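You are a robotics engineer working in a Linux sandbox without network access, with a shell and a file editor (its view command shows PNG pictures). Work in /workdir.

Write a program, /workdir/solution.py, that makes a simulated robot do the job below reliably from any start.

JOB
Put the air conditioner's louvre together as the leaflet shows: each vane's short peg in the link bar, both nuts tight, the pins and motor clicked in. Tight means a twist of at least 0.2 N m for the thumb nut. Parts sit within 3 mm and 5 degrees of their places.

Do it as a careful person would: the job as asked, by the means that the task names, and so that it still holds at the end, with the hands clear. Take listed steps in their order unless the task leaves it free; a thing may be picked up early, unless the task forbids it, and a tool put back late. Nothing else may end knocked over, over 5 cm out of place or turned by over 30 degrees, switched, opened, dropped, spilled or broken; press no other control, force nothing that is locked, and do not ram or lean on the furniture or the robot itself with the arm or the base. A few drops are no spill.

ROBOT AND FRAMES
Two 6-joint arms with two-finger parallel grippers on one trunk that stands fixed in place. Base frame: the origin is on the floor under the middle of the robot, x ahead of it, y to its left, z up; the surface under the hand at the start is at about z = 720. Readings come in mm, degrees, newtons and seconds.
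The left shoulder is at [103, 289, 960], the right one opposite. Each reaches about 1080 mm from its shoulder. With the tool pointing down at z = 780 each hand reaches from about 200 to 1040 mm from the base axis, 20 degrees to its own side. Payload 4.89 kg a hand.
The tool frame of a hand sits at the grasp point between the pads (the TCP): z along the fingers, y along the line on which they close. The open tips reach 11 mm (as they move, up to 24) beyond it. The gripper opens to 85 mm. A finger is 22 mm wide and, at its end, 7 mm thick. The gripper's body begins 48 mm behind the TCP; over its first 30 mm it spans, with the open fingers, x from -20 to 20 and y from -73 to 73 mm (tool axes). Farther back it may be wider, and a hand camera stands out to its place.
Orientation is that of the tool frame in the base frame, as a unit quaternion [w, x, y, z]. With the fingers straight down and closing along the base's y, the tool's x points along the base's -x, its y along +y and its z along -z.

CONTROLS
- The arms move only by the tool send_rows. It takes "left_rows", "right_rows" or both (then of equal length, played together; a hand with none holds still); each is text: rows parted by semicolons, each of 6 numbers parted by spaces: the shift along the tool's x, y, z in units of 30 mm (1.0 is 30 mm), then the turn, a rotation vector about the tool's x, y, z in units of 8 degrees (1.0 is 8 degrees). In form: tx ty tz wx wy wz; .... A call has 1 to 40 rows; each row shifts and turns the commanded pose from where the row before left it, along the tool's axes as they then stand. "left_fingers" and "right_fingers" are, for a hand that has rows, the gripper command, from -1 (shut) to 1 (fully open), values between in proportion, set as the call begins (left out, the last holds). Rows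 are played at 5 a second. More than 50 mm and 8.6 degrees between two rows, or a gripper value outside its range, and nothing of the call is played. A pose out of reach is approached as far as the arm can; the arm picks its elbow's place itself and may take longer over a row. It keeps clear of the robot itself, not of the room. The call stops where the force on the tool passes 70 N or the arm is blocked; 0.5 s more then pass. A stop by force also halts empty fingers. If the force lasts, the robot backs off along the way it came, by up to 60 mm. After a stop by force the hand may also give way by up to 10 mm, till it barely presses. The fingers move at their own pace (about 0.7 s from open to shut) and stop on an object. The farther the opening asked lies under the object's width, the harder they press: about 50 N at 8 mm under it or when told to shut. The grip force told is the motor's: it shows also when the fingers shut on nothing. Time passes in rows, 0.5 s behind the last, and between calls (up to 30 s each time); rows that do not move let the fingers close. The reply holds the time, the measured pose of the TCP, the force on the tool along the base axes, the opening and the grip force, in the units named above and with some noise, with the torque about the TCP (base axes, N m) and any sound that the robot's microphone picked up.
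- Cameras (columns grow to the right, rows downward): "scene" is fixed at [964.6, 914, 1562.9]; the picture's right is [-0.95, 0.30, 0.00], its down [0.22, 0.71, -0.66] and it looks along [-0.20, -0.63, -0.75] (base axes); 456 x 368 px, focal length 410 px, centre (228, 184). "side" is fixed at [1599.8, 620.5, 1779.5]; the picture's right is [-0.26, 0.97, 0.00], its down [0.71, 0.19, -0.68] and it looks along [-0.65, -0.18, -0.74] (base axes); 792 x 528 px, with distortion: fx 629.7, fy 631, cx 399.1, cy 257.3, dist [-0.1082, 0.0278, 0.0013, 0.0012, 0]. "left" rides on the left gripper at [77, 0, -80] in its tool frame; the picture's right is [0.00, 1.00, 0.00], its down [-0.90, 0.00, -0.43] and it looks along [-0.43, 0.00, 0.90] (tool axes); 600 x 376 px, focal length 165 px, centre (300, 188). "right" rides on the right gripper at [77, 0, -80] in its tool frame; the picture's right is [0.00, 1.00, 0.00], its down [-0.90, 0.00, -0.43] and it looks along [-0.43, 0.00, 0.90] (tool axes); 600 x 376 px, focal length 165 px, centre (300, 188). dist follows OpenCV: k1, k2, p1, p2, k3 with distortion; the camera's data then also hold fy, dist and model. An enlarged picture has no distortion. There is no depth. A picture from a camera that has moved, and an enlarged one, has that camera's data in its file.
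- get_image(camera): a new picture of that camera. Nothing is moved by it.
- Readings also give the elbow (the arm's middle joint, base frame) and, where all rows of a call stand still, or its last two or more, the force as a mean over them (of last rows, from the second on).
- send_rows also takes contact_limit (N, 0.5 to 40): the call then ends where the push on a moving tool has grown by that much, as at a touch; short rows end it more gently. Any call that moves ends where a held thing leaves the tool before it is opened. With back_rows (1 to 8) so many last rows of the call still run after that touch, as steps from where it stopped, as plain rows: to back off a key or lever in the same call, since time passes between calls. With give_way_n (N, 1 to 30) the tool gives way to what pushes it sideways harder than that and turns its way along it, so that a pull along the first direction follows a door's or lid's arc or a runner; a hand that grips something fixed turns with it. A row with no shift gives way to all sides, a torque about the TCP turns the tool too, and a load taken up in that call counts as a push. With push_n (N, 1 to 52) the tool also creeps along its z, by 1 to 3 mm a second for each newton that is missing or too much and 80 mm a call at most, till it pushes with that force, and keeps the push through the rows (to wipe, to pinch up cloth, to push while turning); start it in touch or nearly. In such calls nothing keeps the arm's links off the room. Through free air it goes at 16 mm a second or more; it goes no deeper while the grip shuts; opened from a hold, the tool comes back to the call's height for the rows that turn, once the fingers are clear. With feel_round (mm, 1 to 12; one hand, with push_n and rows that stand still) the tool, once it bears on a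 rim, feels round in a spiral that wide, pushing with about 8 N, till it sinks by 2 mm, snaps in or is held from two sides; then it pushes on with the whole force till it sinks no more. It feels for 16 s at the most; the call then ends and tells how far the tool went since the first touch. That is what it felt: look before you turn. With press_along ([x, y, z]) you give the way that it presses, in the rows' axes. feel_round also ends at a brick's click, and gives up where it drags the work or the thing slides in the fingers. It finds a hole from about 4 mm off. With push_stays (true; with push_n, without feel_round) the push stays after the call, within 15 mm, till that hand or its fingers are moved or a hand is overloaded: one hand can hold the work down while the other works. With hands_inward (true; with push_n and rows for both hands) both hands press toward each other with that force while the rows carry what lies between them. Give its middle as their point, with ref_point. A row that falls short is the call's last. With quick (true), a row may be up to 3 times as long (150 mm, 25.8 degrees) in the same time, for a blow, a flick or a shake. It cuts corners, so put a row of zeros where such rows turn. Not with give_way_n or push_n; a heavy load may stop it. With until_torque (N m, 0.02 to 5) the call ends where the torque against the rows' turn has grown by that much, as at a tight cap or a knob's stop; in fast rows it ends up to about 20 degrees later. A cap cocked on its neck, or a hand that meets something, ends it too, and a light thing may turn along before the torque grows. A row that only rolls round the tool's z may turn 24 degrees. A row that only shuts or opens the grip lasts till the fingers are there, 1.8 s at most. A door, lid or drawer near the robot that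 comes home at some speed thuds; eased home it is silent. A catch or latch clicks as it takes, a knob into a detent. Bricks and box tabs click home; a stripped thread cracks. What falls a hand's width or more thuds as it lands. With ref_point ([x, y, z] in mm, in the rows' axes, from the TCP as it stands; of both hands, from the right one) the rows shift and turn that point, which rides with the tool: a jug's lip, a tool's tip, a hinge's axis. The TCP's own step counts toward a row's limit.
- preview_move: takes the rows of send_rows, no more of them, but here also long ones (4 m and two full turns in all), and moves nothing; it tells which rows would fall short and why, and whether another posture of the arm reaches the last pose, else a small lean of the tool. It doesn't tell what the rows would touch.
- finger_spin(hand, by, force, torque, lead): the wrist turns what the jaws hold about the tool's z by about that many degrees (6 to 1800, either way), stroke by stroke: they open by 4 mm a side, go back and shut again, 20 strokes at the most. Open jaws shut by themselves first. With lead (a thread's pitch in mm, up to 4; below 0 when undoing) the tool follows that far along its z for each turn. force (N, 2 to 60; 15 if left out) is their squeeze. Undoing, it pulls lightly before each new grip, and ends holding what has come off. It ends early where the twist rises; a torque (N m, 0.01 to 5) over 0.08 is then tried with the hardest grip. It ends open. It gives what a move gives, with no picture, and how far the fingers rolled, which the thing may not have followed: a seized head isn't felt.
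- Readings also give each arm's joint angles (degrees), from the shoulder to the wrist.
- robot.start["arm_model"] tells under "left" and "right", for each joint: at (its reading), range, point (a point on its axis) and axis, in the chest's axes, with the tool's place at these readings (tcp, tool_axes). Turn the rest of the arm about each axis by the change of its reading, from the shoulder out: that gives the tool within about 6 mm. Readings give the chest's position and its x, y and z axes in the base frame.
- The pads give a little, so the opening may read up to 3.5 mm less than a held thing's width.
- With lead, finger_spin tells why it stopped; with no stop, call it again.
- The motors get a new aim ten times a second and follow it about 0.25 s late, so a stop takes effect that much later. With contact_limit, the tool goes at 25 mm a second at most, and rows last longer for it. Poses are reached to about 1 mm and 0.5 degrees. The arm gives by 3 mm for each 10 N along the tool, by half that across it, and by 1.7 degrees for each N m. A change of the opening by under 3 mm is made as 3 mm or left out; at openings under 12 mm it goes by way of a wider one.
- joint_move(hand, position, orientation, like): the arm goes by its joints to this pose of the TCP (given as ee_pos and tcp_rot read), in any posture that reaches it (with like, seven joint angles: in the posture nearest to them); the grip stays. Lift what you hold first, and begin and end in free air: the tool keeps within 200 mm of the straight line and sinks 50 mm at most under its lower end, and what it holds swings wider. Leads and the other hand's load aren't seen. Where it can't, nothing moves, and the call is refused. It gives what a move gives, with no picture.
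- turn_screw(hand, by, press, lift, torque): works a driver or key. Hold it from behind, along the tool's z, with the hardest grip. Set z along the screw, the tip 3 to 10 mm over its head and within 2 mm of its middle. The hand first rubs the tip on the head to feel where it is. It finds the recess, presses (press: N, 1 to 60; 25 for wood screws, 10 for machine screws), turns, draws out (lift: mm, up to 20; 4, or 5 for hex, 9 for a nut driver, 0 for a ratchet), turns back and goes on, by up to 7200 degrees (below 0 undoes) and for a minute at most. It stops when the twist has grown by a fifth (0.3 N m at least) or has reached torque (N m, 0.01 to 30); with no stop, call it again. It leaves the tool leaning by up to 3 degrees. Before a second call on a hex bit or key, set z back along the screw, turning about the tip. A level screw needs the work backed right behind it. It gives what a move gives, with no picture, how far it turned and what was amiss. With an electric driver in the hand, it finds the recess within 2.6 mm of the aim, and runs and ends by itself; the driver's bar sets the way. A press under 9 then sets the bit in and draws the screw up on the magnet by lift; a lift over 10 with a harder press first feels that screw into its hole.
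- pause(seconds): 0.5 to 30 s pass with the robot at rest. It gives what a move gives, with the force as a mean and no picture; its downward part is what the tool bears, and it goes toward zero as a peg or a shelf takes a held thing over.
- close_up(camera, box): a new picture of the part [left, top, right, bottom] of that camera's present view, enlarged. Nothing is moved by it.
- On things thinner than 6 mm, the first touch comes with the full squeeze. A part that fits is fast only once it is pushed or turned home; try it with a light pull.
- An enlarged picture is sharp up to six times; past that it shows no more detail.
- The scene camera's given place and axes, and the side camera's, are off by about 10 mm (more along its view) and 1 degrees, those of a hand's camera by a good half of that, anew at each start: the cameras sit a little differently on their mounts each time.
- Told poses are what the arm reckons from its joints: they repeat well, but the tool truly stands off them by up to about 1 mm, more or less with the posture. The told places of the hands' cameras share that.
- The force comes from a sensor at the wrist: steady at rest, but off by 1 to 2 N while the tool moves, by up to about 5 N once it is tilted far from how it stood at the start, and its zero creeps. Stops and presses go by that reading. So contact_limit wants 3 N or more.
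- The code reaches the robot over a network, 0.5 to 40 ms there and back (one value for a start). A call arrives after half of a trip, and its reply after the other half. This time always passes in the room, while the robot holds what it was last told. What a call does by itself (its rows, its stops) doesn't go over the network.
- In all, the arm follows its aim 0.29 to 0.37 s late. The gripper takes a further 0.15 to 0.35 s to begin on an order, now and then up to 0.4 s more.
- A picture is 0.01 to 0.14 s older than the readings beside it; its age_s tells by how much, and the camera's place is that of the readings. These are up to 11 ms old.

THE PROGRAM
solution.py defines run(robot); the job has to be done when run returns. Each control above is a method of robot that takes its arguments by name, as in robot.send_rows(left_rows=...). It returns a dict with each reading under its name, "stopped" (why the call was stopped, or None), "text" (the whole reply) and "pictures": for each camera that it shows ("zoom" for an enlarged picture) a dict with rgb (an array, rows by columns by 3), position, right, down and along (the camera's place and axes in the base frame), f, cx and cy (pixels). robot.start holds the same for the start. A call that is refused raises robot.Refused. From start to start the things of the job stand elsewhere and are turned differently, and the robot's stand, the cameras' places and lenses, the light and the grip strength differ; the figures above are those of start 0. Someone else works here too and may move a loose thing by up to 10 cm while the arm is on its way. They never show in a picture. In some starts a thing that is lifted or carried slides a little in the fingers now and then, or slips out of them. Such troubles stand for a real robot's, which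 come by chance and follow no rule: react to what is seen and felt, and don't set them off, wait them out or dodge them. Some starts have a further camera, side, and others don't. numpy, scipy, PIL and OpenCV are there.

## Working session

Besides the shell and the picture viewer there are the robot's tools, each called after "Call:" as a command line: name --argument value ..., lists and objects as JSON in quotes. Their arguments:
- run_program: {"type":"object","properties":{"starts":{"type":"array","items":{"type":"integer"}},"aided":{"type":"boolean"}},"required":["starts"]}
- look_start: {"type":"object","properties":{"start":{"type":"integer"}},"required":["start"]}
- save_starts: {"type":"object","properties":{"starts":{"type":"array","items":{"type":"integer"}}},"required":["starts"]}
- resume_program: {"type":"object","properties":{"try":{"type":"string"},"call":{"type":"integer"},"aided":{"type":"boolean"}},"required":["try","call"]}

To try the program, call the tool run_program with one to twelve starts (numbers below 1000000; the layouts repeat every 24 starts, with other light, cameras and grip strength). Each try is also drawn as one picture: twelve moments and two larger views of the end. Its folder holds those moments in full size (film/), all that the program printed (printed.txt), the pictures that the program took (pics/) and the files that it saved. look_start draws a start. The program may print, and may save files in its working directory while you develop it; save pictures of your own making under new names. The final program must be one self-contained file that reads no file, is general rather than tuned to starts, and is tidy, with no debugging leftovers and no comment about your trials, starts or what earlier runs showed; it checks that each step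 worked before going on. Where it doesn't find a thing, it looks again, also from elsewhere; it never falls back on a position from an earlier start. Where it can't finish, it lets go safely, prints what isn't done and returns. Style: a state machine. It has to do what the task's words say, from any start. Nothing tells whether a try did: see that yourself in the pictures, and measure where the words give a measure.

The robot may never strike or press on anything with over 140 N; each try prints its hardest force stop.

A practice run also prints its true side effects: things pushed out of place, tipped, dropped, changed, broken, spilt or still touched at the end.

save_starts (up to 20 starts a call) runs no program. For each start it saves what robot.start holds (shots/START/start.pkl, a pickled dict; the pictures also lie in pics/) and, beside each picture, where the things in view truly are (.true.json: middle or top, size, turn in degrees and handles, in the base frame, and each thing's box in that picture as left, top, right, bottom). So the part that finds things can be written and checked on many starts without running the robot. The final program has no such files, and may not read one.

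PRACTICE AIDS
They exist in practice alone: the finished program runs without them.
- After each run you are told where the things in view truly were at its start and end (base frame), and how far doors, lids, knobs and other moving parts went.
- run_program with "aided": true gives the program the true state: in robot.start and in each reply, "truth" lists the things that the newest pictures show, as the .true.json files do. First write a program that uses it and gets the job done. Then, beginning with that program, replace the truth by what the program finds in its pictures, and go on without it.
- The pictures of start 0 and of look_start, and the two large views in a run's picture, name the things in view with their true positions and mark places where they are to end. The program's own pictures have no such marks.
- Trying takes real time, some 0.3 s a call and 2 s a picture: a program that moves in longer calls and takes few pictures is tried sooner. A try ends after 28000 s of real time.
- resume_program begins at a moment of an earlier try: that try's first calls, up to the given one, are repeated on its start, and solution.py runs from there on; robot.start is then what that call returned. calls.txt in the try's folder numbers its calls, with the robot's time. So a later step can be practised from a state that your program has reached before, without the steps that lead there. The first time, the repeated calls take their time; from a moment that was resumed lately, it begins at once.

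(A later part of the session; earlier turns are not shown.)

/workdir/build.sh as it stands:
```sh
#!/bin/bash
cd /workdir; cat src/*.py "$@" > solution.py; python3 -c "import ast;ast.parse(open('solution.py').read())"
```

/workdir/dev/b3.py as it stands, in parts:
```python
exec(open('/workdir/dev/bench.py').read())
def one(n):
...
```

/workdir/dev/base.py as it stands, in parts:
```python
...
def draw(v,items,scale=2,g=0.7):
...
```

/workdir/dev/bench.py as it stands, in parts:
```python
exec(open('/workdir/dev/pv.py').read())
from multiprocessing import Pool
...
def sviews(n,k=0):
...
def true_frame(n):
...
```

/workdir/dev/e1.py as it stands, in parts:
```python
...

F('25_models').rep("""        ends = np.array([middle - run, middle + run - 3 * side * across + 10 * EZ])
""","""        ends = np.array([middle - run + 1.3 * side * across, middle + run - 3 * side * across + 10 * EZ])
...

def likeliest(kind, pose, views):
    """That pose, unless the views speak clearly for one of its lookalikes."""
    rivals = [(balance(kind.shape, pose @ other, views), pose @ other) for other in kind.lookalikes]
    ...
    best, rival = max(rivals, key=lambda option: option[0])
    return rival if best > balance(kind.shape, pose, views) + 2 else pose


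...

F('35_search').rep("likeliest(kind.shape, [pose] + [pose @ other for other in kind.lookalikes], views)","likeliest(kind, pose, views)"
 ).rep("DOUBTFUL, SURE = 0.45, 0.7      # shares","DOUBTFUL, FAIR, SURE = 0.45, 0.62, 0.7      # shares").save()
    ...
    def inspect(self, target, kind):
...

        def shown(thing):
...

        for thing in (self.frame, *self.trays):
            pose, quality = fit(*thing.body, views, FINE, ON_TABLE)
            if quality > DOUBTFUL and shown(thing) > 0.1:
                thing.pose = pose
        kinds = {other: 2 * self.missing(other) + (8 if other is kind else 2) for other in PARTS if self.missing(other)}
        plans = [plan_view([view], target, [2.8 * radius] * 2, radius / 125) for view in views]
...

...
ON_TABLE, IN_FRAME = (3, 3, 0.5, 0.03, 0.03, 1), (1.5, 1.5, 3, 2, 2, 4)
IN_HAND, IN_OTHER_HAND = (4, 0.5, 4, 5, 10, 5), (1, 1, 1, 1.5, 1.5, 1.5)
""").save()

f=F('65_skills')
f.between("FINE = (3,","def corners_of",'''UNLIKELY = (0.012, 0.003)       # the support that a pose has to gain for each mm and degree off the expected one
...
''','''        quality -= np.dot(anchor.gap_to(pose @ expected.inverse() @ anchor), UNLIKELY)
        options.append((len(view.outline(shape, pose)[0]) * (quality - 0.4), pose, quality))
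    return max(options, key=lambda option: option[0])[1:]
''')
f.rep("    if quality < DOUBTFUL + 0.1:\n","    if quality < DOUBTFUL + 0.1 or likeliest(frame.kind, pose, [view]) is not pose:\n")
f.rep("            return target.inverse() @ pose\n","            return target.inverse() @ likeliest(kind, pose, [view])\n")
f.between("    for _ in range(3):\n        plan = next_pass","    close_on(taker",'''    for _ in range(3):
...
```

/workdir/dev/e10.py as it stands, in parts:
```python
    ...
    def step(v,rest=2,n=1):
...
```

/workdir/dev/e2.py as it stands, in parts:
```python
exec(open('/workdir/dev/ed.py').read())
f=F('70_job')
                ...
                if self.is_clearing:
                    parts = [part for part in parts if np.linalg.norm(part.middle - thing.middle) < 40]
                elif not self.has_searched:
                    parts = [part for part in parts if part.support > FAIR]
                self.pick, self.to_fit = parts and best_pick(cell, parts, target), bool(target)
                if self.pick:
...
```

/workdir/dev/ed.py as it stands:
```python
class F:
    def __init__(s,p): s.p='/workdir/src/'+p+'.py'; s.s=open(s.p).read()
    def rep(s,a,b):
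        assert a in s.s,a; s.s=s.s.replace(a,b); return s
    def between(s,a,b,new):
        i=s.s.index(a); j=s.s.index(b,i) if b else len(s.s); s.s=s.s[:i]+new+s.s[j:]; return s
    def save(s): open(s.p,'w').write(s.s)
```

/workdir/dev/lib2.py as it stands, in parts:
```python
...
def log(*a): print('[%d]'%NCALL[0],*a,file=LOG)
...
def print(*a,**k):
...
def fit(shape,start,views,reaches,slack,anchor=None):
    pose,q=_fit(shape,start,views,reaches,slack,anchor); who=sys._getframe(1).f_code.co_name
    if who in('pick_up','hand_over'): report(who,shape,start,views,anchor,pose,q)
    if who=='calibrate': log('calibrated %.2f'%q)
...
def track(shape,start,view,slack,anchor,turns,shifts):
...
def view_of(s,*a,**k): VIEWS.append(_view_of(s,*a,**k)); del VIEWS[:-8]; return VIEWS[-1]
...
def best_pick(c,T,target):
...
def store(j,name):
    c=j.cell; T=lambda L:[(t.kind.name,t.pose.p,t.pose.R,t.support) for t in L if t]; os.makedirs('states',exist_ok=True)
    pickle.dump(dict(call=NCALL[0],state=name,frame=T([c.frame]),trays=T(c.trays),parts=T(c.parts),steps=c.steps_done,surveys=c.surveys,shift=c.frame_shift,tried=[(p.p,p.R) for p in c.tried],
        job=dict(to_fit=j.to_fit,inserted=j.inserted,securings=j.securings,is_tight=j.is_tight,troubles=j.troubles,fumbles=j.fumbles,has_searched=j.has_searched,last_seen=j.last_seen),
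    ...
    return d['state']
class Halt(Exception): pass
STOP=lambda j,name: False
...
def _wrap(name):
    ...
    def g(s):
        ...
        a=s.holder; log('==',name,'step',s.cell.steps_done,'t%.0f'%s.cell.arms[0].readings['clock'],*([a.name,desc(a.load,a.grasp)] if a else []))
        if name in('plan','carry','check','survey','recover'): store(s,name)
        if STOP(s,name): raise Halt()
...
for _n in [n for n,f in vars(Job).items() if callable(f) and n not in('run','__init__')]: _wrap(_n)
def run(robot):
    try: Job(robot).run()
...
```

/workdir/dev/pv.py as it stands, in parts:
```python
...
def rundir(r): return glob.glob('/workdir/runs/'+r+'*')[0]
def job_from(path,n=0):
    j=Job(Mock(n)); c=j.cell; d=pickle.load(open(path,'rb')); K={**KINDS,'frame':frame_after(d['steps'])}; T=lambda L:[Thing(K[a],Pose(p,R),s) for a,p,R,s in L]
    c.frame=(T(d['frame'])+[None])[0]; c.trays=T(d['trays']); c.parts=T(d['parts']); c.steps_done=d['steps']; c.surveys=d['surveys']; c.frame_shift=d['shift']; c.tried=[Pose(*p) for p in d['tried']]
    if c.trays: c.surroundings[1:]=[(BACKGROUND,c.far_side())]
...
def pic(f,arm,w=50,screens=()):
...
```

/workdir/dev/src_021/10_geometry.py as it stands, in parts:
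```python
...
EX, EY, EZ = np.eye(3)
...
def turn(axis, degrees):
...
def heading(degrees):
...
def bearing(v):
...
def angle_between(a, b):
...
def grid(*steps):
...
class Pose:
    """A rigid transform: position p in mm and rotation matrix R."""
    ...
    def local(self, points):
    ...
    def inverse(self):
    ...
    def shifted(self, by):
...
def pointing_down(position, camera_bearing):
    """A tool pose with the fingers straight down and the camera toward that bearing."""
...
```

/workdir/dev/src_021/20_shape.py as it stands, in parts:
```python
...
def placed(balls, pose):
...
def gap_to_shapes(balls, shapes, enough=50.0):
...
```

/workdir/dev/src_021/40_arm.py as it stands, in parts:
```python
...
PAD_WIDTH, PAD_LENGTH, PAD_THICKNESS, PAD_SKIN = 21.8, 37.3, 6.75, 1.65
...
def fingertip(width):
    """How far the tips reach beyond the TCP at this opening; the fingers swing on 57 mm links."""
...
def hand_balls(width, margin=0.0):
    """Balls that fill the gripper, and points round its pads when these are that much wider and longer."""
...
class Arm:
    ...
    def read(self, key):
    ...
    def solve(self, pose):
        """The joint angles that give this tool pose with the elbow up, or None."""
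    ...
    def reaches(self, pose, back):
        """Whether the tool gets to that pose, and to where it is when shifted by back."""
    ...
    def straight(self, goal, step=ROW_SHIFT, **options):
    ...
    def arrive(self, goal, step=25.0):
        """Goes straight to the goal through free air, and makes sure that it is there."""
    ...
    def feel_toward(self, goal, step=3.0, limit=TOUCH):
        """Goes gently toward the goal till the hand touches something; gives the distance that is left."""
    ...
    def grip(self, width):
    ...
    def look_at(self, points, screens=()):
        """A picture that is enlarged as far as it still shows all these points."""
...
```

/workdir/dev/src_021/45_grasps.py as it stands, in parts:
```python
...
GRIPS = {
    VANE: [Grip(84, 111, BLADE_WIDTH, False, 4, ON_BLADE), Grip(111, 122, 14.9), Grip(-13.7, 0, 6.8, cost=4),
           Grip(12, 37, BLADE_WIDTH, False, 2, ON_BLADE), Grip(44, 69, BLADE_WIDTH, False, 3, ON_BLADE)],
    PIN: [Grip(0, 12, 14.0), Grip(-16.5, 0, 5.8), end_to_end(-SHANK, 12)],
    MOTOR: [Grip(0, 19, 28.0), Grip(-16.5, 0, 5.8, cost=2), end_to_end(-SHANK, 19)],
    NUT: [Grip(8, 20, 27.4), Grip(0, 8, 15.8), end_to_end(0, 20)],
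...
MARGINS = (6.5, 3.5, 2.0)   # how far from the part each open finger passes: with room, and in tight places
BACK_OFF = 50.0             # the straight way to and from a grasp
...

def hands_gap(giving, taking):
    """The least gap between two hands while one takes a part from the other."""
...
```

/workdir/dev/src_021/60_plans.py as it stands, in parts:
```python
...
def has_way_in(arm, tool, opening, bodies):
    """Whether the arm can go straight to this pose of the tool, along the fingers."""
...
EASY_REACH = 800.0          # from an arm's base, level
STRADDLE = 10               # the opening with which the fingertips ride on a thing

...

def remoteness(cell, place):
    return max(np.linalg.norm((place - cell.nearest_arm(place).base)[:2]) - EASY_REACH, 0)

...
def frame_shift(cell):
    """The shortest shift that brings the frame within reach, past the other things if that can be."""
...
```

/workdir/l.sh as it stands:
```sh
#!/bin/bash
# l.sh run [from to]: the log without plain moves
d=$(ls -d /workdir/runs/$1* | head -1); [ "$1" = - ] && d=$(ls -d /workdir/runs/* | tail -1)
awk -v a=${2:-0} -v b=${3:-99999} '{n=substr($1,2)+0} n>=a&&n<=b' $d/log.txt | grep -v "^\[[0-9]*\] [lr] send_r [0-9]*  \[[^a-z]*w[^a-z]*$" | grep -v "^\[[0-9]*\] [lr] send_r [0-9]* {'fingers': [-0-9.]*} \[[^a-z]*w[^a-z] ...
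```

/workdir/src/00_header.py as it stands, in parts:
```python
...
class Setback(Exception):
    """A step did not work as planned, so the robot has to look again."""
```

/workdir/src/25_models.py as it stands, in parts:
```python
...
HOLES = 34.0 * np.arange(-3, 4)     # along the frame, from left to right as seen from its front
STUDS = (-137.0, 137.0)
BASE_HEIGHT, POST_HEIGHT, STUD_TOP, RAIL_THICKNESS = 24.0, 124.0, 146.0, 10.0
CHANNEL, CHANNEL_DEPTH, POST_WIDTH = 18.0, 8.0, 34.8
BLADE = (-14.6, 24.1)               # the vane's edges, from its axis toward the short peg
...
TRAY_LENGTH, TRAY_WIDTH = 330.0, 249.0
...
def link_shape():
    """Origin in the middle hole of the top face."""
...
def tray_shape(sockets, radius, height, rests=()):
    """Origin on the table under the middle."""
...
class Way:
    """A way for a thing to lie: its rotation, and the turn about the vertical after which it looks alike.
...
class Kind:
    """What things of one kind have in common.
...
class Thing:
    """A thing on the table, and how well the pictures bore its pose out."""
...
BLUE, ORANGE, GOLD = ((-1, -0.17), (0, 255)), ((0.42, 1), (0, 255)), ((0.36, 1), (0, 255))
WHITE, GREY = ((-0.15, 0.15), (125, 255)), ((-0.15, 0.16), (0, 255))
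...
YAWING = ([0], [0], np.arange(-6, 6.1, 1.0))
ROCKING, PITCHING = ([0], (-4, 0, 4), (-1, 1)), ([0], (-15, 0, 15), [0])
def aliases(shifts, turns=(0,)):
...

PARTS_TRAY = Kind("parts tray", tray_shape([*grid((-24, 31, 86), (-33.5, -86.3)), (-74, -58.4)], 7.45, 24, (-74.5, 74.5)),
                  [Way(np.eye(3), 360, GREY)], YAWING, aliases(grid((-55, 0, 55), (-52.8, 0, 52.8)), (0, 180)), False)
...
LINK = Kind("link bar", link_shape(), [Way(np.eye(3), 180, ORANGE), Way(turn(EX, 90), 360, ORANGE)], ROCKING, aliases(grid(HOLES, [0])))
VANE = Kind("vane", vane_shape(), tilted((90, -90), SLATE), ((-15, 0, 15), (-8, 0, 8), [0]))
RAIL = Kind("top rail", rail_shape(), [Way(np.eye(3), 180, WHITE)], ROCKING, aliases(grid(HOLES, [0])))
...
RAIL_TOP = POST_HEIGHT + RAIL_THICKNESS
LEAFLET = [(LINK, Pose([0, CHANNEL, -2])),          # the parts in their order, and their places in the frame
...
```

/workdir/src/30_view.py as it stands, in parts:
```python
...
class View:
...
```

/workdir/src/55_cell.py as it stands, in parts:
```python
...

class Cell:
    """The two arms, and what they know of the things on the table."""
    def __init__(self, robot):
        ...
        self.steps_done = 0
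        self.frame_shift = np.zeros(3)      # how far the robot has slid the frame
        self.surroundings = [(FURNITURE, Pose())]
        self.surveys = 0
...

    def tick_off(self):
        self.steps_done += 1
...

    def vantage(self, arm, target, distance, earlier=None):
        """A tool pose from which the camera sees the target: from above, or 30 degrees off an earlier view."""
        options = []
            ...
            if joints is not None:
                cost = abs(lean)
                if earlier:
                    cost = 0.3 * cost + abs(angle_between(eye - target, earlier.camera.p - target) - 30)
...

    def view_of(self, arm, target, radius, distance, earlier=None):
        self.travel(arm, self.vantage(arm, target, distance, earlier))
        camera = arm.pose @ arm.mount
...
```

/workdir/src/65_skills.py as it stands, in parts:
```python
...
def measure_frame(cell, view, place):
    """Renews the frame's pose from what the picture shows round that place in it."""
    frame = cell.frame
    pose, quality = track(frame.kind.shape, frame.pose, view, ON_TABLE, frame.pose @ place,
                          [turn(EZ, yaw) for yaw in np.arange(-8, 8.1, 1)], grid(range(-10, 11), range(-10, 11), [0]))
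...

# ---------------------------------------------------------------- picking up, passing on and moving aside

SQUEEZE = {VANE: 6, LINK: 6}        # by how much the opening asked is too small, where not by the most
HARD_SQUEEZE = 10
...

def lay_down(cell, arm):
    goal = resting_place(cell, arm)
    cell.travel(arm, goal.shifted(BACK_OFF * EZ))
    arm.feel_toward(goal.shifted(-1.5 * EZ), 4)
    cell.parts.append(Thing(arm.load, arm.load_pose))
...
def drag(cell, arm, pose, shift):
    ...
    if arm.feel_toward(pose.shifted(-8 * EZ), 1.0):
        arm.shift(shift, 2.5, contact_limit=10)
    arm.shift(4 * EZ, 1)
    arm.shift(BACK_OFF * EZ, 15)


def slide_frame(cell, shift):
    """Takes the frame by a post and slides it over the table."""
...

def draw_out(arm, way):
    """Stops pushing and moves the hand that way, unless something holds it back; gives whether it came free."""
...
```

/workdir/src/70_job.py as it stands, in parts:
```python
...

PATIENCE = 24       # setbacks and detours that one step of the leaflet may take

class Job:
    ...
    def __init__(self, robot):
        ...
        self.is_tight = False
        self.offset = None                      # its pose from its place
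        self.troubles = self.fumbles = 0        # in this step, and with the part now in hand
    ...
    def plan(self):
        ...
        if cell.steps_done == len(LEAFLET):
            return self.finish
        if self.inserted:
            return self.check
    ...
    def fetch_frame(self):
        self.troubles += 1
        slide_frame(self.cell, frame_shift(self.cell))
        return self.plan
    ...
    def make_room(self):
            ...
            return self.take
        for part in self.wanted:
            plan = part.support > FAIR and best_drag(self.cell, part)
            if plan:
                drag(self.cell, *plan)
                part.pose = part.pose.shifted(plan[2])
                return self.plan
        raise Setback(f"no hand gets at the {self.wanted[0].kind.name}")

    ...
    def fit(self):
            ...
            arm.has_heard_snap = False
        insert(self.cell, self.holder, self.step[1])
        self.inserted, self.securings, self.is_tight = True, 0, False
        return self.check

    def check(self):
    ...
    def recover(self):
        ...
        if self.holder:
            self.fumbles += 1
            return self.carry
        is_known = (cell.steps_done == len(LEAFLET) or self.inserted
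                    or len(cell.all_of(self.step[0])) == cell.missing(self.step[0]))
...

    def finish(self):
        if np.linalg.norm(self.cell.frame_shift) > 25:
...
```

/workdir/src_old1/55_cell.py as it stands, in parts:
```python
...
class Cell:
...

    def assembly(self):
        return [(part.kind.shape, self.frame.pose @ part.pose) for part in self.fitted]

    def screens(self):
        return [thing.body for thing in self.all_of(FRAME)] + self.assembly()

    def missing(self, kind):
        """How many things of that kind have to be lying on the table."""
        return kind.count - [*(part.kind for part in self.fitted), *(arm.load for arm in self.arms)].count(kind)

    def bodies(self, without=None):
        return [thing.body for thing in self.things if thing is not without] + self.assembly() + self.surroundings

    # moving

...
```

```bash
cd /workdir; cat > dev/e3.py <<'E'
exec(open('/workdir/dev/ed.py').read())
f=F('25_models')
f.between("PARTS_TRAY = Kind(","VANE = Kind(",'''PIN_SOCKETS = [*grid((-24, 31, 86), (-33.5, -86.3)), (-74, -58.4)]
VANE_SOCKETS, SOCKET_WIDTH = [*grid([56.3], (-82, -27.3, 27.3, 82)), *grid([-43.3], (-54.7, 0, 54.7))], 17.4

PARTS_TRAY = Kind("parts tray", tray_shape(PIN_SOCKETS, 7.45, 24, (-74.5, 74.5)), [Way(np.eye(3), 360, GREY)],
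                  YAWING, aliases(grid((-55, 0, 55), (-52.8, 0, 52.8)), (0, 180)), False)
VANE_TRAY = Kind("vane tray", tray_shape(VANE_SOCKETS, SOCKET_WIDTH / 2, 21), [Way(np.eye(3), 360, GREY)],
                 YAWING, aliases(grid([0], (-54.7, 0, 54.7)), (0, 180)), False)
LINK = Kind("link bar", link_shape(), [Way(np.eye(3), 180, ORANGE), Way(turn(EX, 90), 360, ORANGE)],
            ROCKING, aliases(grid(HOLES, [0])))
''').save()

f=F('30_view')
f.rep('''def likeliest(kind, pose, views):
    """That pose, unless the views speak clearly for one of its lookalikes."""''','''def likeliest(kind, pose, views, lead=2):
    """That pose, unless one of its lookalikes is ahead of it by more than that lead in the views."""''').rep("views) + 2 else","views) + lead else").save()

f=F('45_grasps')
f.rep('''def hands_gap(''','''def tips_at(place, facing, lean, width):
    """The tool's pose with the tips at that place, the camera toward that bearing and the hand leaning toward it."""
    return pointing_down(place, facing) @ Pose(R=turn(EY, -lean)) @ Pose(-fingertip(width) * EZ)


def handles(kind):
    """The width of the frame's posts or the vane tray's sockets, and the poses of the tool for sliding it by them."""
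    if kind is VANE_TRAY:
        return SOCKET_WIDTH, [tips_at([*socket, 9], facing, lean, SOCKET_WIDTH) for socket in VANE_SOCKETS
                              for facing in range(0, 360, 30) for lean in (0, -15)]
    return POST_WIDTH, [pointing_down([x, 0, POST_HEIGHT + 4], facing) for x in STUDS for facing in (0, 180)]


def blade_pinches():
    """Poses of the tool, from a fitted vane's place, for pinching an edge of its blade; the surest first."""
    for side, depth, height, leans in ((1, 16.5, 92, (20, 35, 50, 10)), (1, 18.2, 100, [0]), (-1, 7, 70, (50, 65))):
        for lean in leans:
            place = [0, side * (depth + PAD_WIDTH / 2 * np.cos(np.radians(lean))), height]
            yield from (tips_at(place, side * facing, sign * lean, 0) for facing, sign in ((90, 1), (-90, -1)))


def hands_gap(''').save()

f=F('55_cell')
f.rep("        self.frame_shift = np.zeros(3)      # how far the robot has slid the frame\n","        self.shifts = {}            # how far the robot has slid the frame and the vane tray, by their names\n")
f.rep('''    def tick_off(self):''','''    def assembly(self):
        """The bare frame and each of the parts in it, as bodies of their own."""
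        return [(frame_after(0).shape, self.frame.pose),
                *((kind.shape, self.frame.pose @ place) for kind, place in LEAFLET[:self.steps_done])]

    def displaced(self):
        """The things that the robot has slid far from their places, the latest first."""
        things = {thing.kind.name: thing for thing in (self.frame, *self.trays) if thing}
        return [things[name] for name in reversed(self.shifts) if np.linalg.norm(self.shifts[name]) > 25]

    def is_near_tray(self, part, margin):
        return any(is_over(tray, part.middle, margin) for tray in self.trays)

    def tick_off(self):''')
f.rep('''class Cell:''','''def is_over(tray, place, margin=0.0):
    return np.all(np.abs(tray.pose.local(place)[:2]) < np.array([TRAY_LENGTH, TRAY_WIDTH]) / 2 + margin)


def remeasure(thing, views):
    """Renews the pose of a thing that stands on the table, if the views show enough of it."""
    pose, quality = fit(*thing.body, views, FINE, ON_TABLE)
    if quality > DOUBTFUL and sum(len(view.outline(thing.kind.shape, pose)[0]) for view in views) > 40:
        thing.pose = pose


class Cell:''')
f.rep('''            pose, quality = fit(*thing.body, views, FINE, ON_TABLE)
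            if quality > DOUBTFUL and shown(thing) > 0.1:
                thing.pose = pose
''','''            remeasure(thing, views)
''')
f.rep('''    def vantage(self, arm, target, distance, earlier=None):
        """A tool pose from which the camera sees the target: from above, or 30 degrees off an earlier view."""''',
'''    def vantage(self, arm, target, distance, earlier=None, side=EZ):
        """A tool pose from which the camera sees the target: from that side, or 30 degrees off an earlier view."""''')
f.rep("                cost = abs(lean)\n","                cost = angle_between(eye - target, side)\n")
f.rep('''    def view_of(self, arm, target, radius, distance, earlier=None):
        self.travel(arm, self.vantage(arm, target, distance, earlier))''','''    def view_of(self, arm, target, radius, distance, earlier=None, side=EZ):
        self.travel(arm, self.vantage(arm, target, distance, earlier, side))''')
f.save()

f=F('60_plans')
f.rep("STRADDLE = 10 ","VERTICAL_REACH = 900.0      # as far as the tool gets with the fingers straight down\nOVERHANG = 105.0            # how far a tray may be slid along or across itself and is still safe on the table\nSTRADDLE = 10 ")
f.rep('''def remoteness(cell, place):
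    return max(np.linalg.norm((place - cell.nearest_arm(place).base)[:2]) - EASY_REACH, 0)''','''def remoteness(cell, place, reach=EASY_REACH):
    return max(np.linalg.norm((place - cell.nearest_arm(place).base)[:2]) - reach, 0)''')
f.s+='''

def tray_shift(cell, part):
    """The shift of the vane tray that brings a remote part on it as near as need be or can be; None if none helps."""
    tray, options = cell.trays[1], []
    balls = placed(tray.kind.shape.balls, tray.pose)
    others = [cell.frame, cell.trays[0], *(other for other in cell.parts if not is_over(tray, other.middle))]
    bodies, slid = [other.body for other in others], cell.shifts.get(tray.kind.name, 0)
    needed = min(gap_to_shapes(balls, bodies) - 2, 10)
    for swing in (0, -15, 15, -30, 30, -45, 45):
        direction = heading(bearing(cell.nearest_arm(part.middle).base - part.middle) + swing)
        for shift in np.outer(range(10, 160, 10), direction):
            if gap_to_shapes(balls + [*shift, 0], bodies) < needed or np.abs((slid + shift) @ tray.pose.R).max() > OVERHANG:
                break
            gain = remoteness(cell, part.middle, VERTICAL_REACH) - remoteness(cell, part.middle + shift, VERTICAL_REACH)
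            if gain > 25 and is_over(tray, part.middle):
                options.append((gain - 0.1 * np.linalg.norm(shift), shift))
    return max(options, key=lambda option: option[0])[1] if options else None


def best_handle(cell, thing, shift):
    """The arm, the width and the tool's pose in the thing's frame for sliding the frame or the vane tray that far."""
    (width, grasps), bodies = handles(thing.kind), cell.bodies(without=thing)
    options = []
    for grasp, arm in itertools.product(grasps, cell.arms):
        tool = thing.pose @ grasp
        if all(arm.reaches(tool.shifted(by), 70 * EZ) for by in (0, shift)):
            cost = np.linalg.norm(tool.p - arm.base) + 3 * angle_between(tool.z, -EZ) + 100 * cell.tries_near(tool)
            options.append((cost + 0.1 * abs(arm.solve(tool)[5]), arm, tool, grasp))
    for _, arm, tool, grasp in sorted(options, key=lambda option: option[0]):
        if gap_to_shapes(placed(hand_balls(round(width + 2 * MARGINS[0])), tool), bodies, 3) > 2:
            return arm, width, grasp
    raise Setback(f"no hand gets hold of the {thing.kind.name}")


def best_pinch(cell, place):
    """The arm and the tool's pose in the frame for pinching the blade of the vane at that place."""
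    origin = cell.frame.pose(place.p)
    bodies = [(shape, pose) for shape, pose in cell.assembly() if shape is not VANE.shape or np.linalg.norm(pose.p - origin) > 1]
    bodies += cell.bodies(without=cell.frame)
    for pinch in blade_pinches():
        tool = cell.frame.pose @ place @ pinch
        for arm in sorted(cell.arms, key=lambda arm: np.linalg.norm(tool.p - arm.base)):
            if (has_way_in(arm, tool, PINCH_OPENING, bodies)
                    and gap_to_shapes(placed(hand_balls(PINCH_OPENING), tool), bodies, 2) > 1):
                return arm, place @ pinch
    raise Setback("no hand gets at the vane that has swung")
'''
f.rep("STRADDLE = 10 ","PINCH_OPENING = 16          # the opening with which the fingers go in between the vanes\nSTRADDLE = 10 ")
f.save()

f=F('65_skills')
f.rep('''        options.append((len(view.outline(shape, pose)[0]) * (quality - 0.4), pose, quality))
    return max(options, key=lambda option: option[0])[1:]
''','''        options.append((pose, quality, len(view.outline(shape, pose)[0])))
    plenty = 0.6 * max(count for *_, count in options) + 1      # a pose that hides most of the body proves little
    return max(options, key=lambda option: option[1] * min(option[2] / plenty, 1))[:2]
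''')
f.rep('''    """Renews the frame's pose from what the picture shows round that place in it."""
    frame = cell.frame
''','''    """Renews the frame's pose from what the picture shows round that place in it, unless the hand hides it all."""
    frame = cell.frame
    if len(view.outline(*frame.body)[0]) < 25:
        return
''').rep("likeliest(frame.kind, pose, [view]) is not","likeliest(frame.kind, pose, [view], 50) is not").rep("likeliest(kind, pose, [view])","likeliest(kind, pose, [view], 15)")
f.rep('''

# ---------------------------------------------------------------- picking up, passing''','''

def measure_swings(cell):
    """By how many degrees each of the fitted vanes has swung from its place, seen from behind the frame."""
    swings, middle = {}, cell.frame.pose([0, BLADE[1], 70])
    for along in (0, -0.3, 0.3):
        side = cell.frame.pose.R @ [along, 0.6, 1]
        arm = cell.nearest_arm(middle)
        cell.travel(arm, cell.vantage(arm, middle, 250, side=side))
        view = arm.look_at(cell.frame.pose(grid((-130, 130), (-20, 40), (0, RAIL_TOP))))
        measure_frame(cell, view, Pose())
        view.screens += cell.assembly()
        for x in set(HOLES) - set(swings):
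            target = cell.frame.pose @ Pose([x, 0, 0])
            pose, quality = max((fit(VANE.shape, target @ Pose(R=turn(EZ, yaw)), [view], FINE[3:], ON_PIVOTS)
                                 for yaw in range(-9, 10, 3)), key=lambda option: option[1])
            if quality > FAIR:
                swings[x] = bearing(target.local(pose(EX)) - target.local(pose.p))
        if len(swings) == len(HOLES):
            return swings
    raise Setback("not all the vanes are seen in their places")


# ---------------------------------------------------------------- picking up, passing''')
f.rep('''        arm.shift(shift, 2.5, contact_limit=10)
''','''        arm.shift(-1.7 * EZ, 0.5)
        arm.shift(shift, 2.5, contact_limit=15)
''').rep("    arm.shift(4 * EZ, 1)\n","    arm.shift(5 * EZ, 1)\n")
f.between("def slide_frame(","def draw_out",'''def slide(cell, thing, shift):
    """Takes the frame by a post, or the vane tray by a socket, and slides it over the table."""
    arm, width, grasp = best_handle(cell, thing, shift)
    riders = [part for part in cell.parts if thing.kind is VANE_TRAY and is_over(thing, part.middle)]

    def look():
        view = arm.look_at(thing.pose(grasp.p + grid((-80, 80), (-80, 80), (-120, 20))), cell.bodies(without=thing))
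        if thing is cell.frame:
            measure_frame(cell, view, Pose(grasp.p))
        else:
            remeasure(thing, [view])

    cell.tried.append(thing.pose @ grasp)
    cell.travel(arm, (thing.pose @ grasp).shifted(70 * EZ), width + 2 * MARGINS[0])
    look()
    close_on(arm, thing.kind, width, thing.pose @ grasp)
    start = arm.pose.p
    arm.shift(shift, 4, contact_limit=25)
    moved = (arm.pose.p - start) * [1, 1, 0]
    for rider in (thing, *riders):
        rider.pose = rider.pose.shifted(moved)
    cell.shifts[thing.kind.name] = cell.shifts.get(thing.kind.name, 0) + moved
    let_go(arm, 70 * EZ)
    look()


''')
f.s+='''

def straighten(cell, place):
    """Swings the vane at that place straight, by shutting the fingers on its blade where that should be."""
    arm, pinch = best_pinch(cell, place)
    back = Pose(-BACK_OFF * EZ)
    cell.travel(arm, cell.frame.pose @ pinch @ back, PINCH_OPENING)
    arm.arrive(cell.frame.pose @ pinch @ Pose(-24 * EZ))
    measure_frame(cell, arm.look_at(cell.frame.pose(place.p + grid((-60, 60), (-20, 40), (60, 150)))), place)
    arm.arrive(cell.frame.pose @ pinch @ Pose(-24 * EZ))
    if arm.feel_toward(cell.frame.pose @ pinch, 2.5) < 3:
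        arm.grip(0)
        arm.grip(PINCH_OPENING)
    arm.straight(arm.aim @ back, 8)
'''
f.save()
F('35_search').rep("IN_HAND, IN_OTHER_HAND = ","ON_PIVOTS = (0.2, 0.2, 0.3, 0.2, 0.2, 6)\nIN_HAND, IN_OTHER_HAND = ").save()

f=F('70_job')
f.rep("PATIENCE = 24 ","STRAIGHT = 3.0      # how far a vane may have swung at the end\nPATIENCE = 24 ")
f.rep("            return self.finish\n","            return self.review\n")
f.rep("slide_frame(self.cell, frame_shift(self.cell))","slide(self.cell, self.cell.frame, frame_shift(self.cell))")
f.rep('''                elif not self.has_searched:
                    parts = [part for part in parts if part.support > FAIR]
''','''                else:
                    parts = [part for part in parts
                             if part.support > FAIR or self.has_searched and cell.is_near_tray(part, 15)]
''')
f.rep('''        for part in self.wanted:
            plan =''','''        for part in self.wanted:
            shift = tray_shift(self.cell, part)
            if shift is not None:
                slide(self.cell, self.cell.trays[1], shift)
                return self.plan
        for part in self.wanted:
            plan =''')
f.rep('''        insert(self.cell, self.holder, self.step[1])
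        self.inserted, self.securings, self.is_tight = True, 0, False
''','''        self.inserted, self.securings, self.is_tight = True, 0, False
        insert(self.cell, self.holder, self.step[1])
''')
f.rep('''            self.fumbles += 1
            return self.carry
''','''            self.inserted, self.fumbles = False, self.fumbles + 1
            return self.carry
''')
f.between("    def finish(self):","def run(robot)",'''    def review(self):
        """Measures whether the vanes have stayed straight while the other parts went in."""
        swings = measure_swings(self.cell)
        self.askew = [x for x in swings if abs(swings[x]) > STRAIGHT]
        if self.askew:
            return self.straighten
        return self.put_back if self.cell.displaced() else self.finish

    def straighten(self):
        self.troubles += 3
        for x in self.askew:
            straighten(self.cell, Pose([x, 0, 0]))
        return self.review

    def put_back(self):
        self.troubles += 1
        put_back(self.cell)
        return self.review

    def finish(self):
        for arm in self.cell.arms:
            self.cell.park(arm)
        print("The louvre is together.")

    def give_up(self):
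        """Puts down what is held and back what was slid, gets the hands clear and tells what is left to do."""
        cell = self.cell
        actions = [*((back_out, arm) for arm in cell.arms), *((lay_down, arm) for arm in cell.arms if arm.load),
                   (put_back,), *((Cell.park, arm) for arm in cell.arms)]
        for action, *arguments in actions:
            try:
                action(cell, *arguments)
            except (Setback, self.robot.Refused) as trouble:
                print(f"Setback: {trouble}")
        left = [kind.name for kind, _ in LEAFLET[cell.steps_done:]] or ["setting the vanes straight"]
        print("Not done:", ", ".join(left + [f"putting back the {thing.kind.name}" for thing in cell.displaced()]))


''')
f.rep("        self.offset = None ","        self.askew = []                         # where along the frame vanes have swung too far\n        self.offset = None ")
f.save()
F('65_skills').rep("def draw_out(",'''def put_back(cell):
    for thing in cell.displaced():
        slide(cell, thing, -cell.shifts[thing.kind.name])


def draw_out(''').rep('''def lay_down(cell, arm):
    goal''','''def lay_down(cell, arm):
    if not arm.load:
        return
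    goal''').save()
F('70_job').rep("*((back_out, arm) for arm in cell.arms), *((lay_down, arm) for arm in cell.arms if arm.load),","*itertools.product((back_out, lay_down), cell.arms),").rep("""                   (put_back,), *((Cell.park, arm) for arm in cell.arms)]""","""(put_back,), *((Cell.park, arm) for arm in cell.arms)]""").rep("cell.arms),\n(put_back,), ","cell.arms), (put_back,),\n                   ").save()
for p in ('lib2','pv'):
    s=open('/workdir/dev/%s.py'%p).read()
    s=s.replace("shift=c.frame_shift","shift=c.shifts").replace("c.frame_shift=d['shift']","c.shifts=d['shift'] if isinstance(d['shift'],dict) else {'frame':d['shift']}")
    s=s.replace("if name in('plan',","if name in('review','plan',").replace("if who in('pick_up','hand_over')","if who in('pick_up','hand_over','remeasure') and len(views)==1")
    if p=='lib2': s=s.replace("class Halt(","""_measure_swings=measure_swings
def measure_swings(c):
    r=_measure_swings(c); print('swings',*('%.1f'%r[x] for x in HOLES)); return r
class Halt(""")
    open('/workdir/dev/%s.py'%p,'w').write(s)
E
python3 dev/e3.py && ./build.sh && cat > dev/t4.py <<'E'
exec(open('/workdir/dev/pv.py').read())
for p in list(blade_pinches())[::3]: print(p.p,p.z,p.x)
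R=rundir('024_start104'); j=job_from(R+'/states/303.pkl'); c=j.cell
for v in c.all_of(VANE):
    s=tray_shift(c,v); print(v.middle,s,c.trays[1].pose.p)
    if s is not None:
        a,w,g=best_handle(c,c.trays[1],s); print(a.name,g.p,(c.trays[1].pose@g).z)
for t in (c.trays[1],*c.all_of(VANE)): t.pose=t.pose.shifted(s)
for v in c.all_of(VANE):
    p=best_pick(c,[v],c.frame.pose@j.step[1]); print(v.middle,p and (p.cost,GRIPS[VANE].index(p.grasp.grip)))
exec(open('/workdir/dev/bench.py').read())
for n in range(72,96):
    c.frame=Thing(frame_after(18),true_frame(n)); c.steps_done=18; c.parts=[]; o=''
    V=sviews(n); c.trays=[]; c.surroundings[1:]=[]
    for x in HOLES:
        try: a,p=best_pinch(c,Pose([x,0,0])); o+=' %s%+03d'%(a.name[0],np.sign(p.p[1])*angle_between(p.z,-EZ))
        except Setback: o+=' none'
    print(n,o)
E
python3 dev/t4.py
```

```text
[  0.    35.13 115.04] [ 0.   -0.34 -0.94] [ 0.    0.94 -0.34]
[ -0.    39.49 112.08] [ 0.   -0.57 -0.82] [ 0.   -0.82  0.57]
[  0.    31.49 116.14] [ 0.   -0.17 -0.98] [ 0.    0.98 -0.17]
[  0.    29.1  124.52] [ 0.  0. -1.] [ 0. -1.  0.]
[  0.   -33.82  80.36] [-0.    0.91 -0.42] [ 0.   -0.42 -0.91]
[1095.99  242.87  730.55] [-139.4   -12.93    0.  ] [1042.88  350.22  721.81]
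left [-48.84 -51.5   32.88] [ 0.1  -0.24 -0.97]
[1035.57  323.02  730.15] [-79.61   7.91   0.  ] [1042.88  350.22  721.81]
left [-48.84 -51.5   32.88] [ 0.1  -0.24 -0.97]
[1016.38  250.78  730.55] None
[955.96 330.93 730.15] (np.float64(46.944764245629244), 2)
72  l+19 l+19 l+19 l+19 l+19 l+19 l+19
73  l+19 l+19 l+19 l+19 l+19 l+19 l+19
74  l+19 l+19 l+19 l+19 l+19 l+19 l+19
75  r+19 l+19 l+19 l+19 l+19 l+19 l+19
76  l+19 l+19 l+19 l+19 l+19 l+19 l+19
77  r+19 r+19 r+19 l+19 l+19 l+19 l+19
78  l+19 l+19 l+19 l+19 l+19 l+19 l+19
79  l+19 l+19 l+19 l+19 l+19 l+19 l+19
80  r+34 l+19 l+19 l+19 l+19 l+19 l+19
81  l+19 l+19 l+19 l+19 l+19 l+19 l+19
82  l+19 l+19 l+19 l+19 l+19 l+19 l+19
83  l+19 l+19 l+19 l+19 l+19 l+19 l+19
84  l+19 l+19 l+19 l+19 l+19 l+19 l+19
85  l+19 l+19 l+19 l+19 l+19 l+19 l+19
86  l+19 l+19 l+19 l+19 l+19 l+19 l+19
87  l+19 l+19 l+19 l+19 l+19 l+19 l+19
88  l+19 l+19 l+19 l+19 l+19 l+19 l+19
89  l+19 l+19 l+19 l+19 l+19 l+19 l+19
90  r+19 l+19 l+19 l+19 l+19 l+19 l+19
91  l+19 l+19 l+19 l+19 l+19 l+19 l+19
92  l+19 l+19 l+19 l+19 l+19 l+19 l+19
93  l+19 l+19 l+19 l+19 l+19 l+19 l+19
94  l+19 l+19 l+19 l+19 l+19 l+19 l+19
95  l+19 l+19 l+19 l+19 l+19 l+19 l+19
```

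```bash
cd /workdir; ls runs/024_start114/states | sort -n | tail -3; W=150 ./l.sh 024_start114 1050 1078 | head -30; sed -n '303p;304p' runs/024_start104/calls.txt | cut -c1-120
```

```text
1059.pkl
1067.pkl
1068.pkl
[1050] fit locate_load motor q1.00 d [-0.08 -0.16 0.16] [0.17 -0.07 0.01]
[1050] == carry step 17 t2760 left grip0 slant 0 tips [-0.1 -0. 2.7]
[1050] == fit step 17 t2760 left grip0 slant 0 tips [-0.1 -0. 2.7]
[1052] fit locate_load motor q0.96 d [0.17 -0.03 3.5 ] [-0.11 0.01 0.01]
[1052] fit frame frame q0.91 d [0.86 -0.56 -0.3 ] [-0.01 0. -0.65]
[1054] fit locate_load motor q1.00 d [0. -0. 0.01] [0.06 0.02 0.01]
[1054] fit frame frame q0.94 d [0.04 0.05 -0.03] [-0. 0. -0.02]
[1056] l send_r 13 {cl: 12} [765.1 111.9 909.8] w27.4 F [-2.1 0. 4.1] 
[1057] fit locate_load motor q0.97 d [0.72 -0.02 -0.81] [0.42 0.83 -0.04]
[1057] fit frame frame q0.94 d [0.14 0.06 -0.69] [-0. 0.01 0.33]
[1059] == check step 17 t2778
[1060] fit frame frame q0.87 d [-0.1 0.14 -0.21] [0.01 -0. -0.08]
[1060] fit fitted motor q0.96 d [0.28 -0.31 1.24] [-0.09 0.05 -0. ]
[1060] == click_in step 17 t2778
[1062] l send_r 9 {cl: 4.0} [765.4 111.7 922.6] w0.0 F [-1.2 -0.1 -0.7] STOP row 9 touch; the comman 
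[1063] l send_r 6 {'push_n': 25} [765. 111.5 921.5] w0.0 F [-7.3 2.2 24.5] heard: snap
[1064] l send_r 6 {'push_n': 40} [764.9 111.5 921.5] w0.0 F [-10.7 3.6 41.3] 
[1065] l send_r 6 {'push_n': 51} [764.9 111.4 921.4] w0.0 F [-12.4 3.9 50.8] 
[1067] == check step 17 t2791
[1068] fit frame frame q0.84 d [-0.32 -0.34 -0.11] [0.01 -0. 0.01]
[1068] fit fitted motor q0.99 d [0.16 -0.07 0.05] [-0.1 -0.05 -0. ]
[1068] >>> Done: motor (18 of 18)
[1068] == plan step 18 t2791
[1068] == finish step 18 t2791
[1070] fit frame frame q0.88 d [0.87 0.44 0.36] [0.03 0. 0.3 ]
[1072] l send_r 10 {cl: 4.0} [697.3 231.2 872.3] w47.9 F [-1.3 -0.3 -1.8] 
[1074] l send_r 10 {cl: 25} [732.3 227.1 872.9] w36.1 F [-8.3 2.3 0.6] 
[1077] fit frame frame q0.85 d [0.18 2.27 0.18] [0.03 0. -1.04]
[1078] >>> The louvre is together.
[1078] wall 4660 cpu 505
303 664.0 s close_up
304 667.2 s send_rows
```

```bash
cd /workdir; cat > dev/x.py <<'E'
_run=run
def run(robot):
    global RESUME,STOP,PREP
    if robot.start['clock']>2000:
        RESUME='024_start114/states/1068.pkl'
        def PREP(j):
            c=j.cell; c.frame.pose=c.frame.pose.shifted(np.array([35,-4,0])); c.shifts={}
            for a in c.arms: a.asked=a.width
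    else:
        RESUME='024_start104/states/303.pkl'
        def STOP(j,name):
            if j.cell.steps_done==8 and name=='plan':
                put_back(j.cell); return True
    _run(robot)
E
./build.sh dev/lib2.py dev/x.py
```

```text
(no output)
```

Call:
resume_program --try "024_start104" --call 303

```text
start 104: the program ran to its end; ended at 1110 s after 196 calls; force stops 0; side effects: none; picture: runs/025_start104/film.png
truly, at the start (base frame, mm): louvre frame middle [837.0, 143.0, 805.0], turned 161.0 degrees; link bar middle [594.0, -92.0, 748.0], turned -45.0 degrees; louvre vane middle [988.0, 300.0, 742.0], turned -39.0 degrees; louvre vane middle [878.0, 380.0, 733.0], turned 142.0 degrees; louvre vane middle [984.0, 452.0, 732.0], turned 139.0 degrees; louvre vane middle [1034.0, 321.0, 730.0], turned 162.0 degrees; louvre vane middle [980.0, 445.0, 736.0], turned 139.0 degrees; louvre vane middle [934.0, 304.0, 732.0], turned -128.0 degrees; louvre vane middle [1095.0, 241.0, 730.0], turned 163.0 degrees; top rail middle [640.0, -46.0, 741.0], turned -45.0 degrees; thumb nut middle [636.0, 31.0, 732.0], turned 140.0 degrees; thumb nut middle [400.0, -87.0, 734.0], turned -33.0 degrees; pivot pin middle [590.0, -149.0, 731.0], turned -150.0 degrees; pivot pin middle [724.0, -59.0, 727.0], turned 143.0 degrees; pivot pin middle [414.0, -9.0, 727.0], turned -89.0 degrees; pivot pin middle [504.0, 30.0, 731.0], turned -83.0 degrees
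truly, at the end (base frame, mm): louvre frame middle [836.0, 145.0, 805.0], turned 162.0 degrees; link bar middle [831.0, 127.0, 748.0], turned 162.0 degrees; louvre vane middle [899.0, 119.0, 797.0], turned 162.0 degrees; louvre vane middle [931.0, 108.0, 797.0], turned 163.0 degrees; louvre vane middle [802.0, 151.0, 797.0], turned 162.0 degrees; louvre vane middle [770.0, 162.0, 797.0], turned 162.0 degrees; louvre vane middle [867.0, 129.0, 797.0], turned 164.0 degrees; louvre vane middle [834.0, 140.0, 797.0], turned 163.0 degrees; louvre vane middle [737.0, 173.0, 797.0], turned 162.0 degrees; top rail middle [640.0, -46.0, 741.0], turned -45.0 degrees; thumb nut middle [636.0, 31.0, 732.0], turned 140.0 degrees; thumb nut middle [400.0, -87.0, 734.0], turned -33.0 degrees; pivot pin middle [590.0, -149.0, 731.0], turned -150.0 degrees; pivot pin middle [724.0, -59.0, 727.0], turned 143.0 degrees; pivot pin middle [414.0, -9.0, 727.0], turned -89.0 degrees; pivot pin middle [504.0, 30.0, 731.0], turned -83.0 degrees
[375] Setback: the fingers did not get down to the vane
[386] Setback: the fingers did not get down to the vane
[397] Setback: the fingers did not get down to the vane
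[417] Setback: the left arm has no clear way
[417] Setback: the left arm has no clear way
[417] Setback: the left arm has no clear way
[447] Setback: the fingers did not get hold of the vane
```

Call:
resume_program --try "024_start114" --call 1078

```text
start 114: the program ran to its end; ended at 2856 s after 21 calls; force stops 0; side effects: none; picture: runs/026_start114/film.png
truly, at the start (base frame, mm): louvre frame middle [800.0, 106.0, 805.0], turned 118.0 degrees; link bar middle [587.0, -85.0, 748.0], turned -45.0 degrees; louvre vane middle [929.0, 327.0, 740.0], turned 117.0 degrees; louvre vane middle [1113.0, 379.0, 734.0], turned 7.0 degrees; louvre vane middle [963.0, 273.0, 736.0], turned 171.0 degrees; louvre vane middle [848.0, 338.0, 734.0], turned 104.0 degrees; louvre vane middle [872.0, 266.0, 729.0], turned 37.0 degrees; louvre vane middle [945.0, 428.0, 734.0], turned 175.0 degrees; louvre vane middle [1056.0, 362.0, 733.0], turned -26.0 degrees; top rail middle [633.0, -39.0, 741.0], turned -45.0 degrees; thumb nut middle [518.0, -63.0, 734.0], turned -146.0 degrees; thumb nut middle [435.0, -151.0, 732.0], turned 72.0 degrees; pivot pin middle [718.0, -48.0, 727.0], turned -27.0 degrees; pivot pin middle [385.0, -95.0, 732.0], turned -141.0 degrees; pivot pin middle [475.0, -165.0, 734.0], turned 44.0 degrees; pivot pin middle [426.0, -74.0, 731.0], turned -121.0 degrees
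truly, at the end (base frame, mm): louvre frame middle [795.0, 106.0, 805.0], turned 118.0 degrees; link bar middle [779.0, 97.0, 748.0], turned 118.0 degrees; louvre vane middle [823.0, 43.0, 797.0], turned 118.0 degrees; louvre vane middle [759.0, 163.0, 797.0], turned 118.0 degrees; louvre vane middle [775.0, 134.0, 797.0], turned 118.0 degrees; louvre vane middle [807.0, 74.0, 797.0], turned 114.0 degrees; louvre vane middle [791.0, 103.0, 797.0], turned 117.0 degrees; louvre vane middle [839.0, 13.0, 797.0], turned 119.0 degrees; louvre vane middle [743.0, 193.0, 797.0], turned 120.0 degrees; top rail middle [796.0, 105.0, 873.0], turned -62.0 degrees; thumb nut middle [731.0, 227.0, 888.0], turned 31.0 degrees; thumb nut middle [859.0, -15.0, 888.0], turned -40.0 degrees; pivot pin middle [764.0, 165.0, 874.0], turned 118.0 degrees; pivot pin middle [812.0, 75.0, 874.0], turned 106.0 degrees; pivot pin middle [828.0, 45.0, 874.0], turned 68.0 degrees; pivot pin middle [844.0, 15.0, 874.0], turned 130.0 degrees
[1070] swings 0.6 0.7 -0.1 -7.3 -3.3 0.1 2.1
[1088] swings 0.5 0.7 -1.2 -2.6 -2.6 -0.2 1.9
[1089] The louvre is together.
```

```bash
cd /workdir; cat > dev/t5.py <<'E'
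exec(open('/workdir/dev/pv.py').read())
R=rundir('026'); j=job_from(rundir('024_start114')+'/states/1068.pkl'); c=j.cell; c.frame.pose=c.frame.pose.shifted(np.array([35,-4,0]))
fs=sorted(glob.glob(R+'/pics/*_zoom.png'),key=lambda f:int(f.split('/')[-1].split('_')[0])); print([f[-14:] for f in fs]); ims=[]
cams=[l for l in open(R+'/log.txt') if ' send_r' in l]; print(cams[0][:30],cams[-2][:30])
for f in (fs[0],fs[-1]):
    best=None
    for a in c.arms:
        v=pic(f,a,30); p,q=track(c.frame.kind.shape,c.frame.pose,v,ON_TABLE,c.frame.pose,[turn(EZ,y) for y in range(-3,4)],grid(range(-10,11),range(-10,11),[0]))
        if not best or q>best[0]: best=q,p,v
    q,c.frame.pose,v=best; print(q,c.frame.pose.local(v.camera.p),v.f)
    v.screens+=c.assembly(); B=[]
    for x in HOLES:
        t=c.frame.pose@Pose([x,0,0]); O=[fit(VANE.shape,t@Pose(R=turn(EZ,y)),[v],FINE[3:],ON_PIVOTS) for y in range(-9,10,3)]
        print(x,' '.join('%.1f/%d'%(bearing((t.inverse()@p).x),100*q) for p,q in O)); B.append((VANE.shape,max(O,key=lambda o:o[1])[0]))
    ims.append(draw(v,B,2.2,.5)[150:700])
cv2.imwrite('v/a.png',np.vstack(ims))
E
python3 dev/t5.py
```

```text
['/1148_zoom.png', '/1151_zoom.png', '/1159_zoom.png', '/1166_zoom.png']
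[1069] l send_r 19  [670.8  38 [1087] l send_r 4  [764.4  88.
0.8852232036874973 [ -2.51 123.21 295.66] 400.5
-102.0 -8.8/26 0.5/95 0.5/95 0.5/95 0.6/95 0.6/97 0.6/97
-68.0 -7.5/30 -0.8/64 0.7/98 0.7/98 0.8/98 0.8/98 7.2/33
-34.0 -9.0/50 -2.1/88 -2.0/88 -2.0/88 -0.1/87 0.2/77 7.6/15
0.0 -7.4/77 -7.3/76 -0.5/75 -0.3/75 -0.0/75 7.5/75 7.8/75
34.0 -3.4/90 -3.4/90 -3.4/90 -0.4/77 -0.4/77 5.6/42 11.8/85
68.0 -7.4/36 -0.0/96 0.0/98 0.0/96 3.3/69 3.3/71 3.4/71
102.0 -4.1/33 -3.3/39 2.0/85 2.1/85 2.1/87 4.6/49 5.2/43
0.9376545633702411 [  2.89 130.35 296.45] 417.7
-102.0 -8.7/21 0.5/98 0.6/98 0.6/98 0.6/98 0.7/98 0.7/98
-68.0 -6.4/28 -1.2/50 0.7/98 0.7/98 0.8/98 0.8/98 1.8/92
-34.0 -6.5/73 -6.5/73 -2.4/90 -1.4/91 -1.4/91 -0.9/91 11.5/15
0.0 -9.2/54 -2.5/100 -2.3/100 -2.2/100 -2.1/100 6.8/51 6.7/51
34.0 -2.7/85 -2.7/85 -2.6/85 1.1/75 1.1/74 8.7/75 8.9/75
68.0 -7.2/29 -0.3/93 -0.3/92 -0.3/92 2.5/67 2.6/67 8.3/28
102.0 -9.2/31 1.7/87 1.9/87 1.9/85 1.9/85 2.0/85 4.3/65
```

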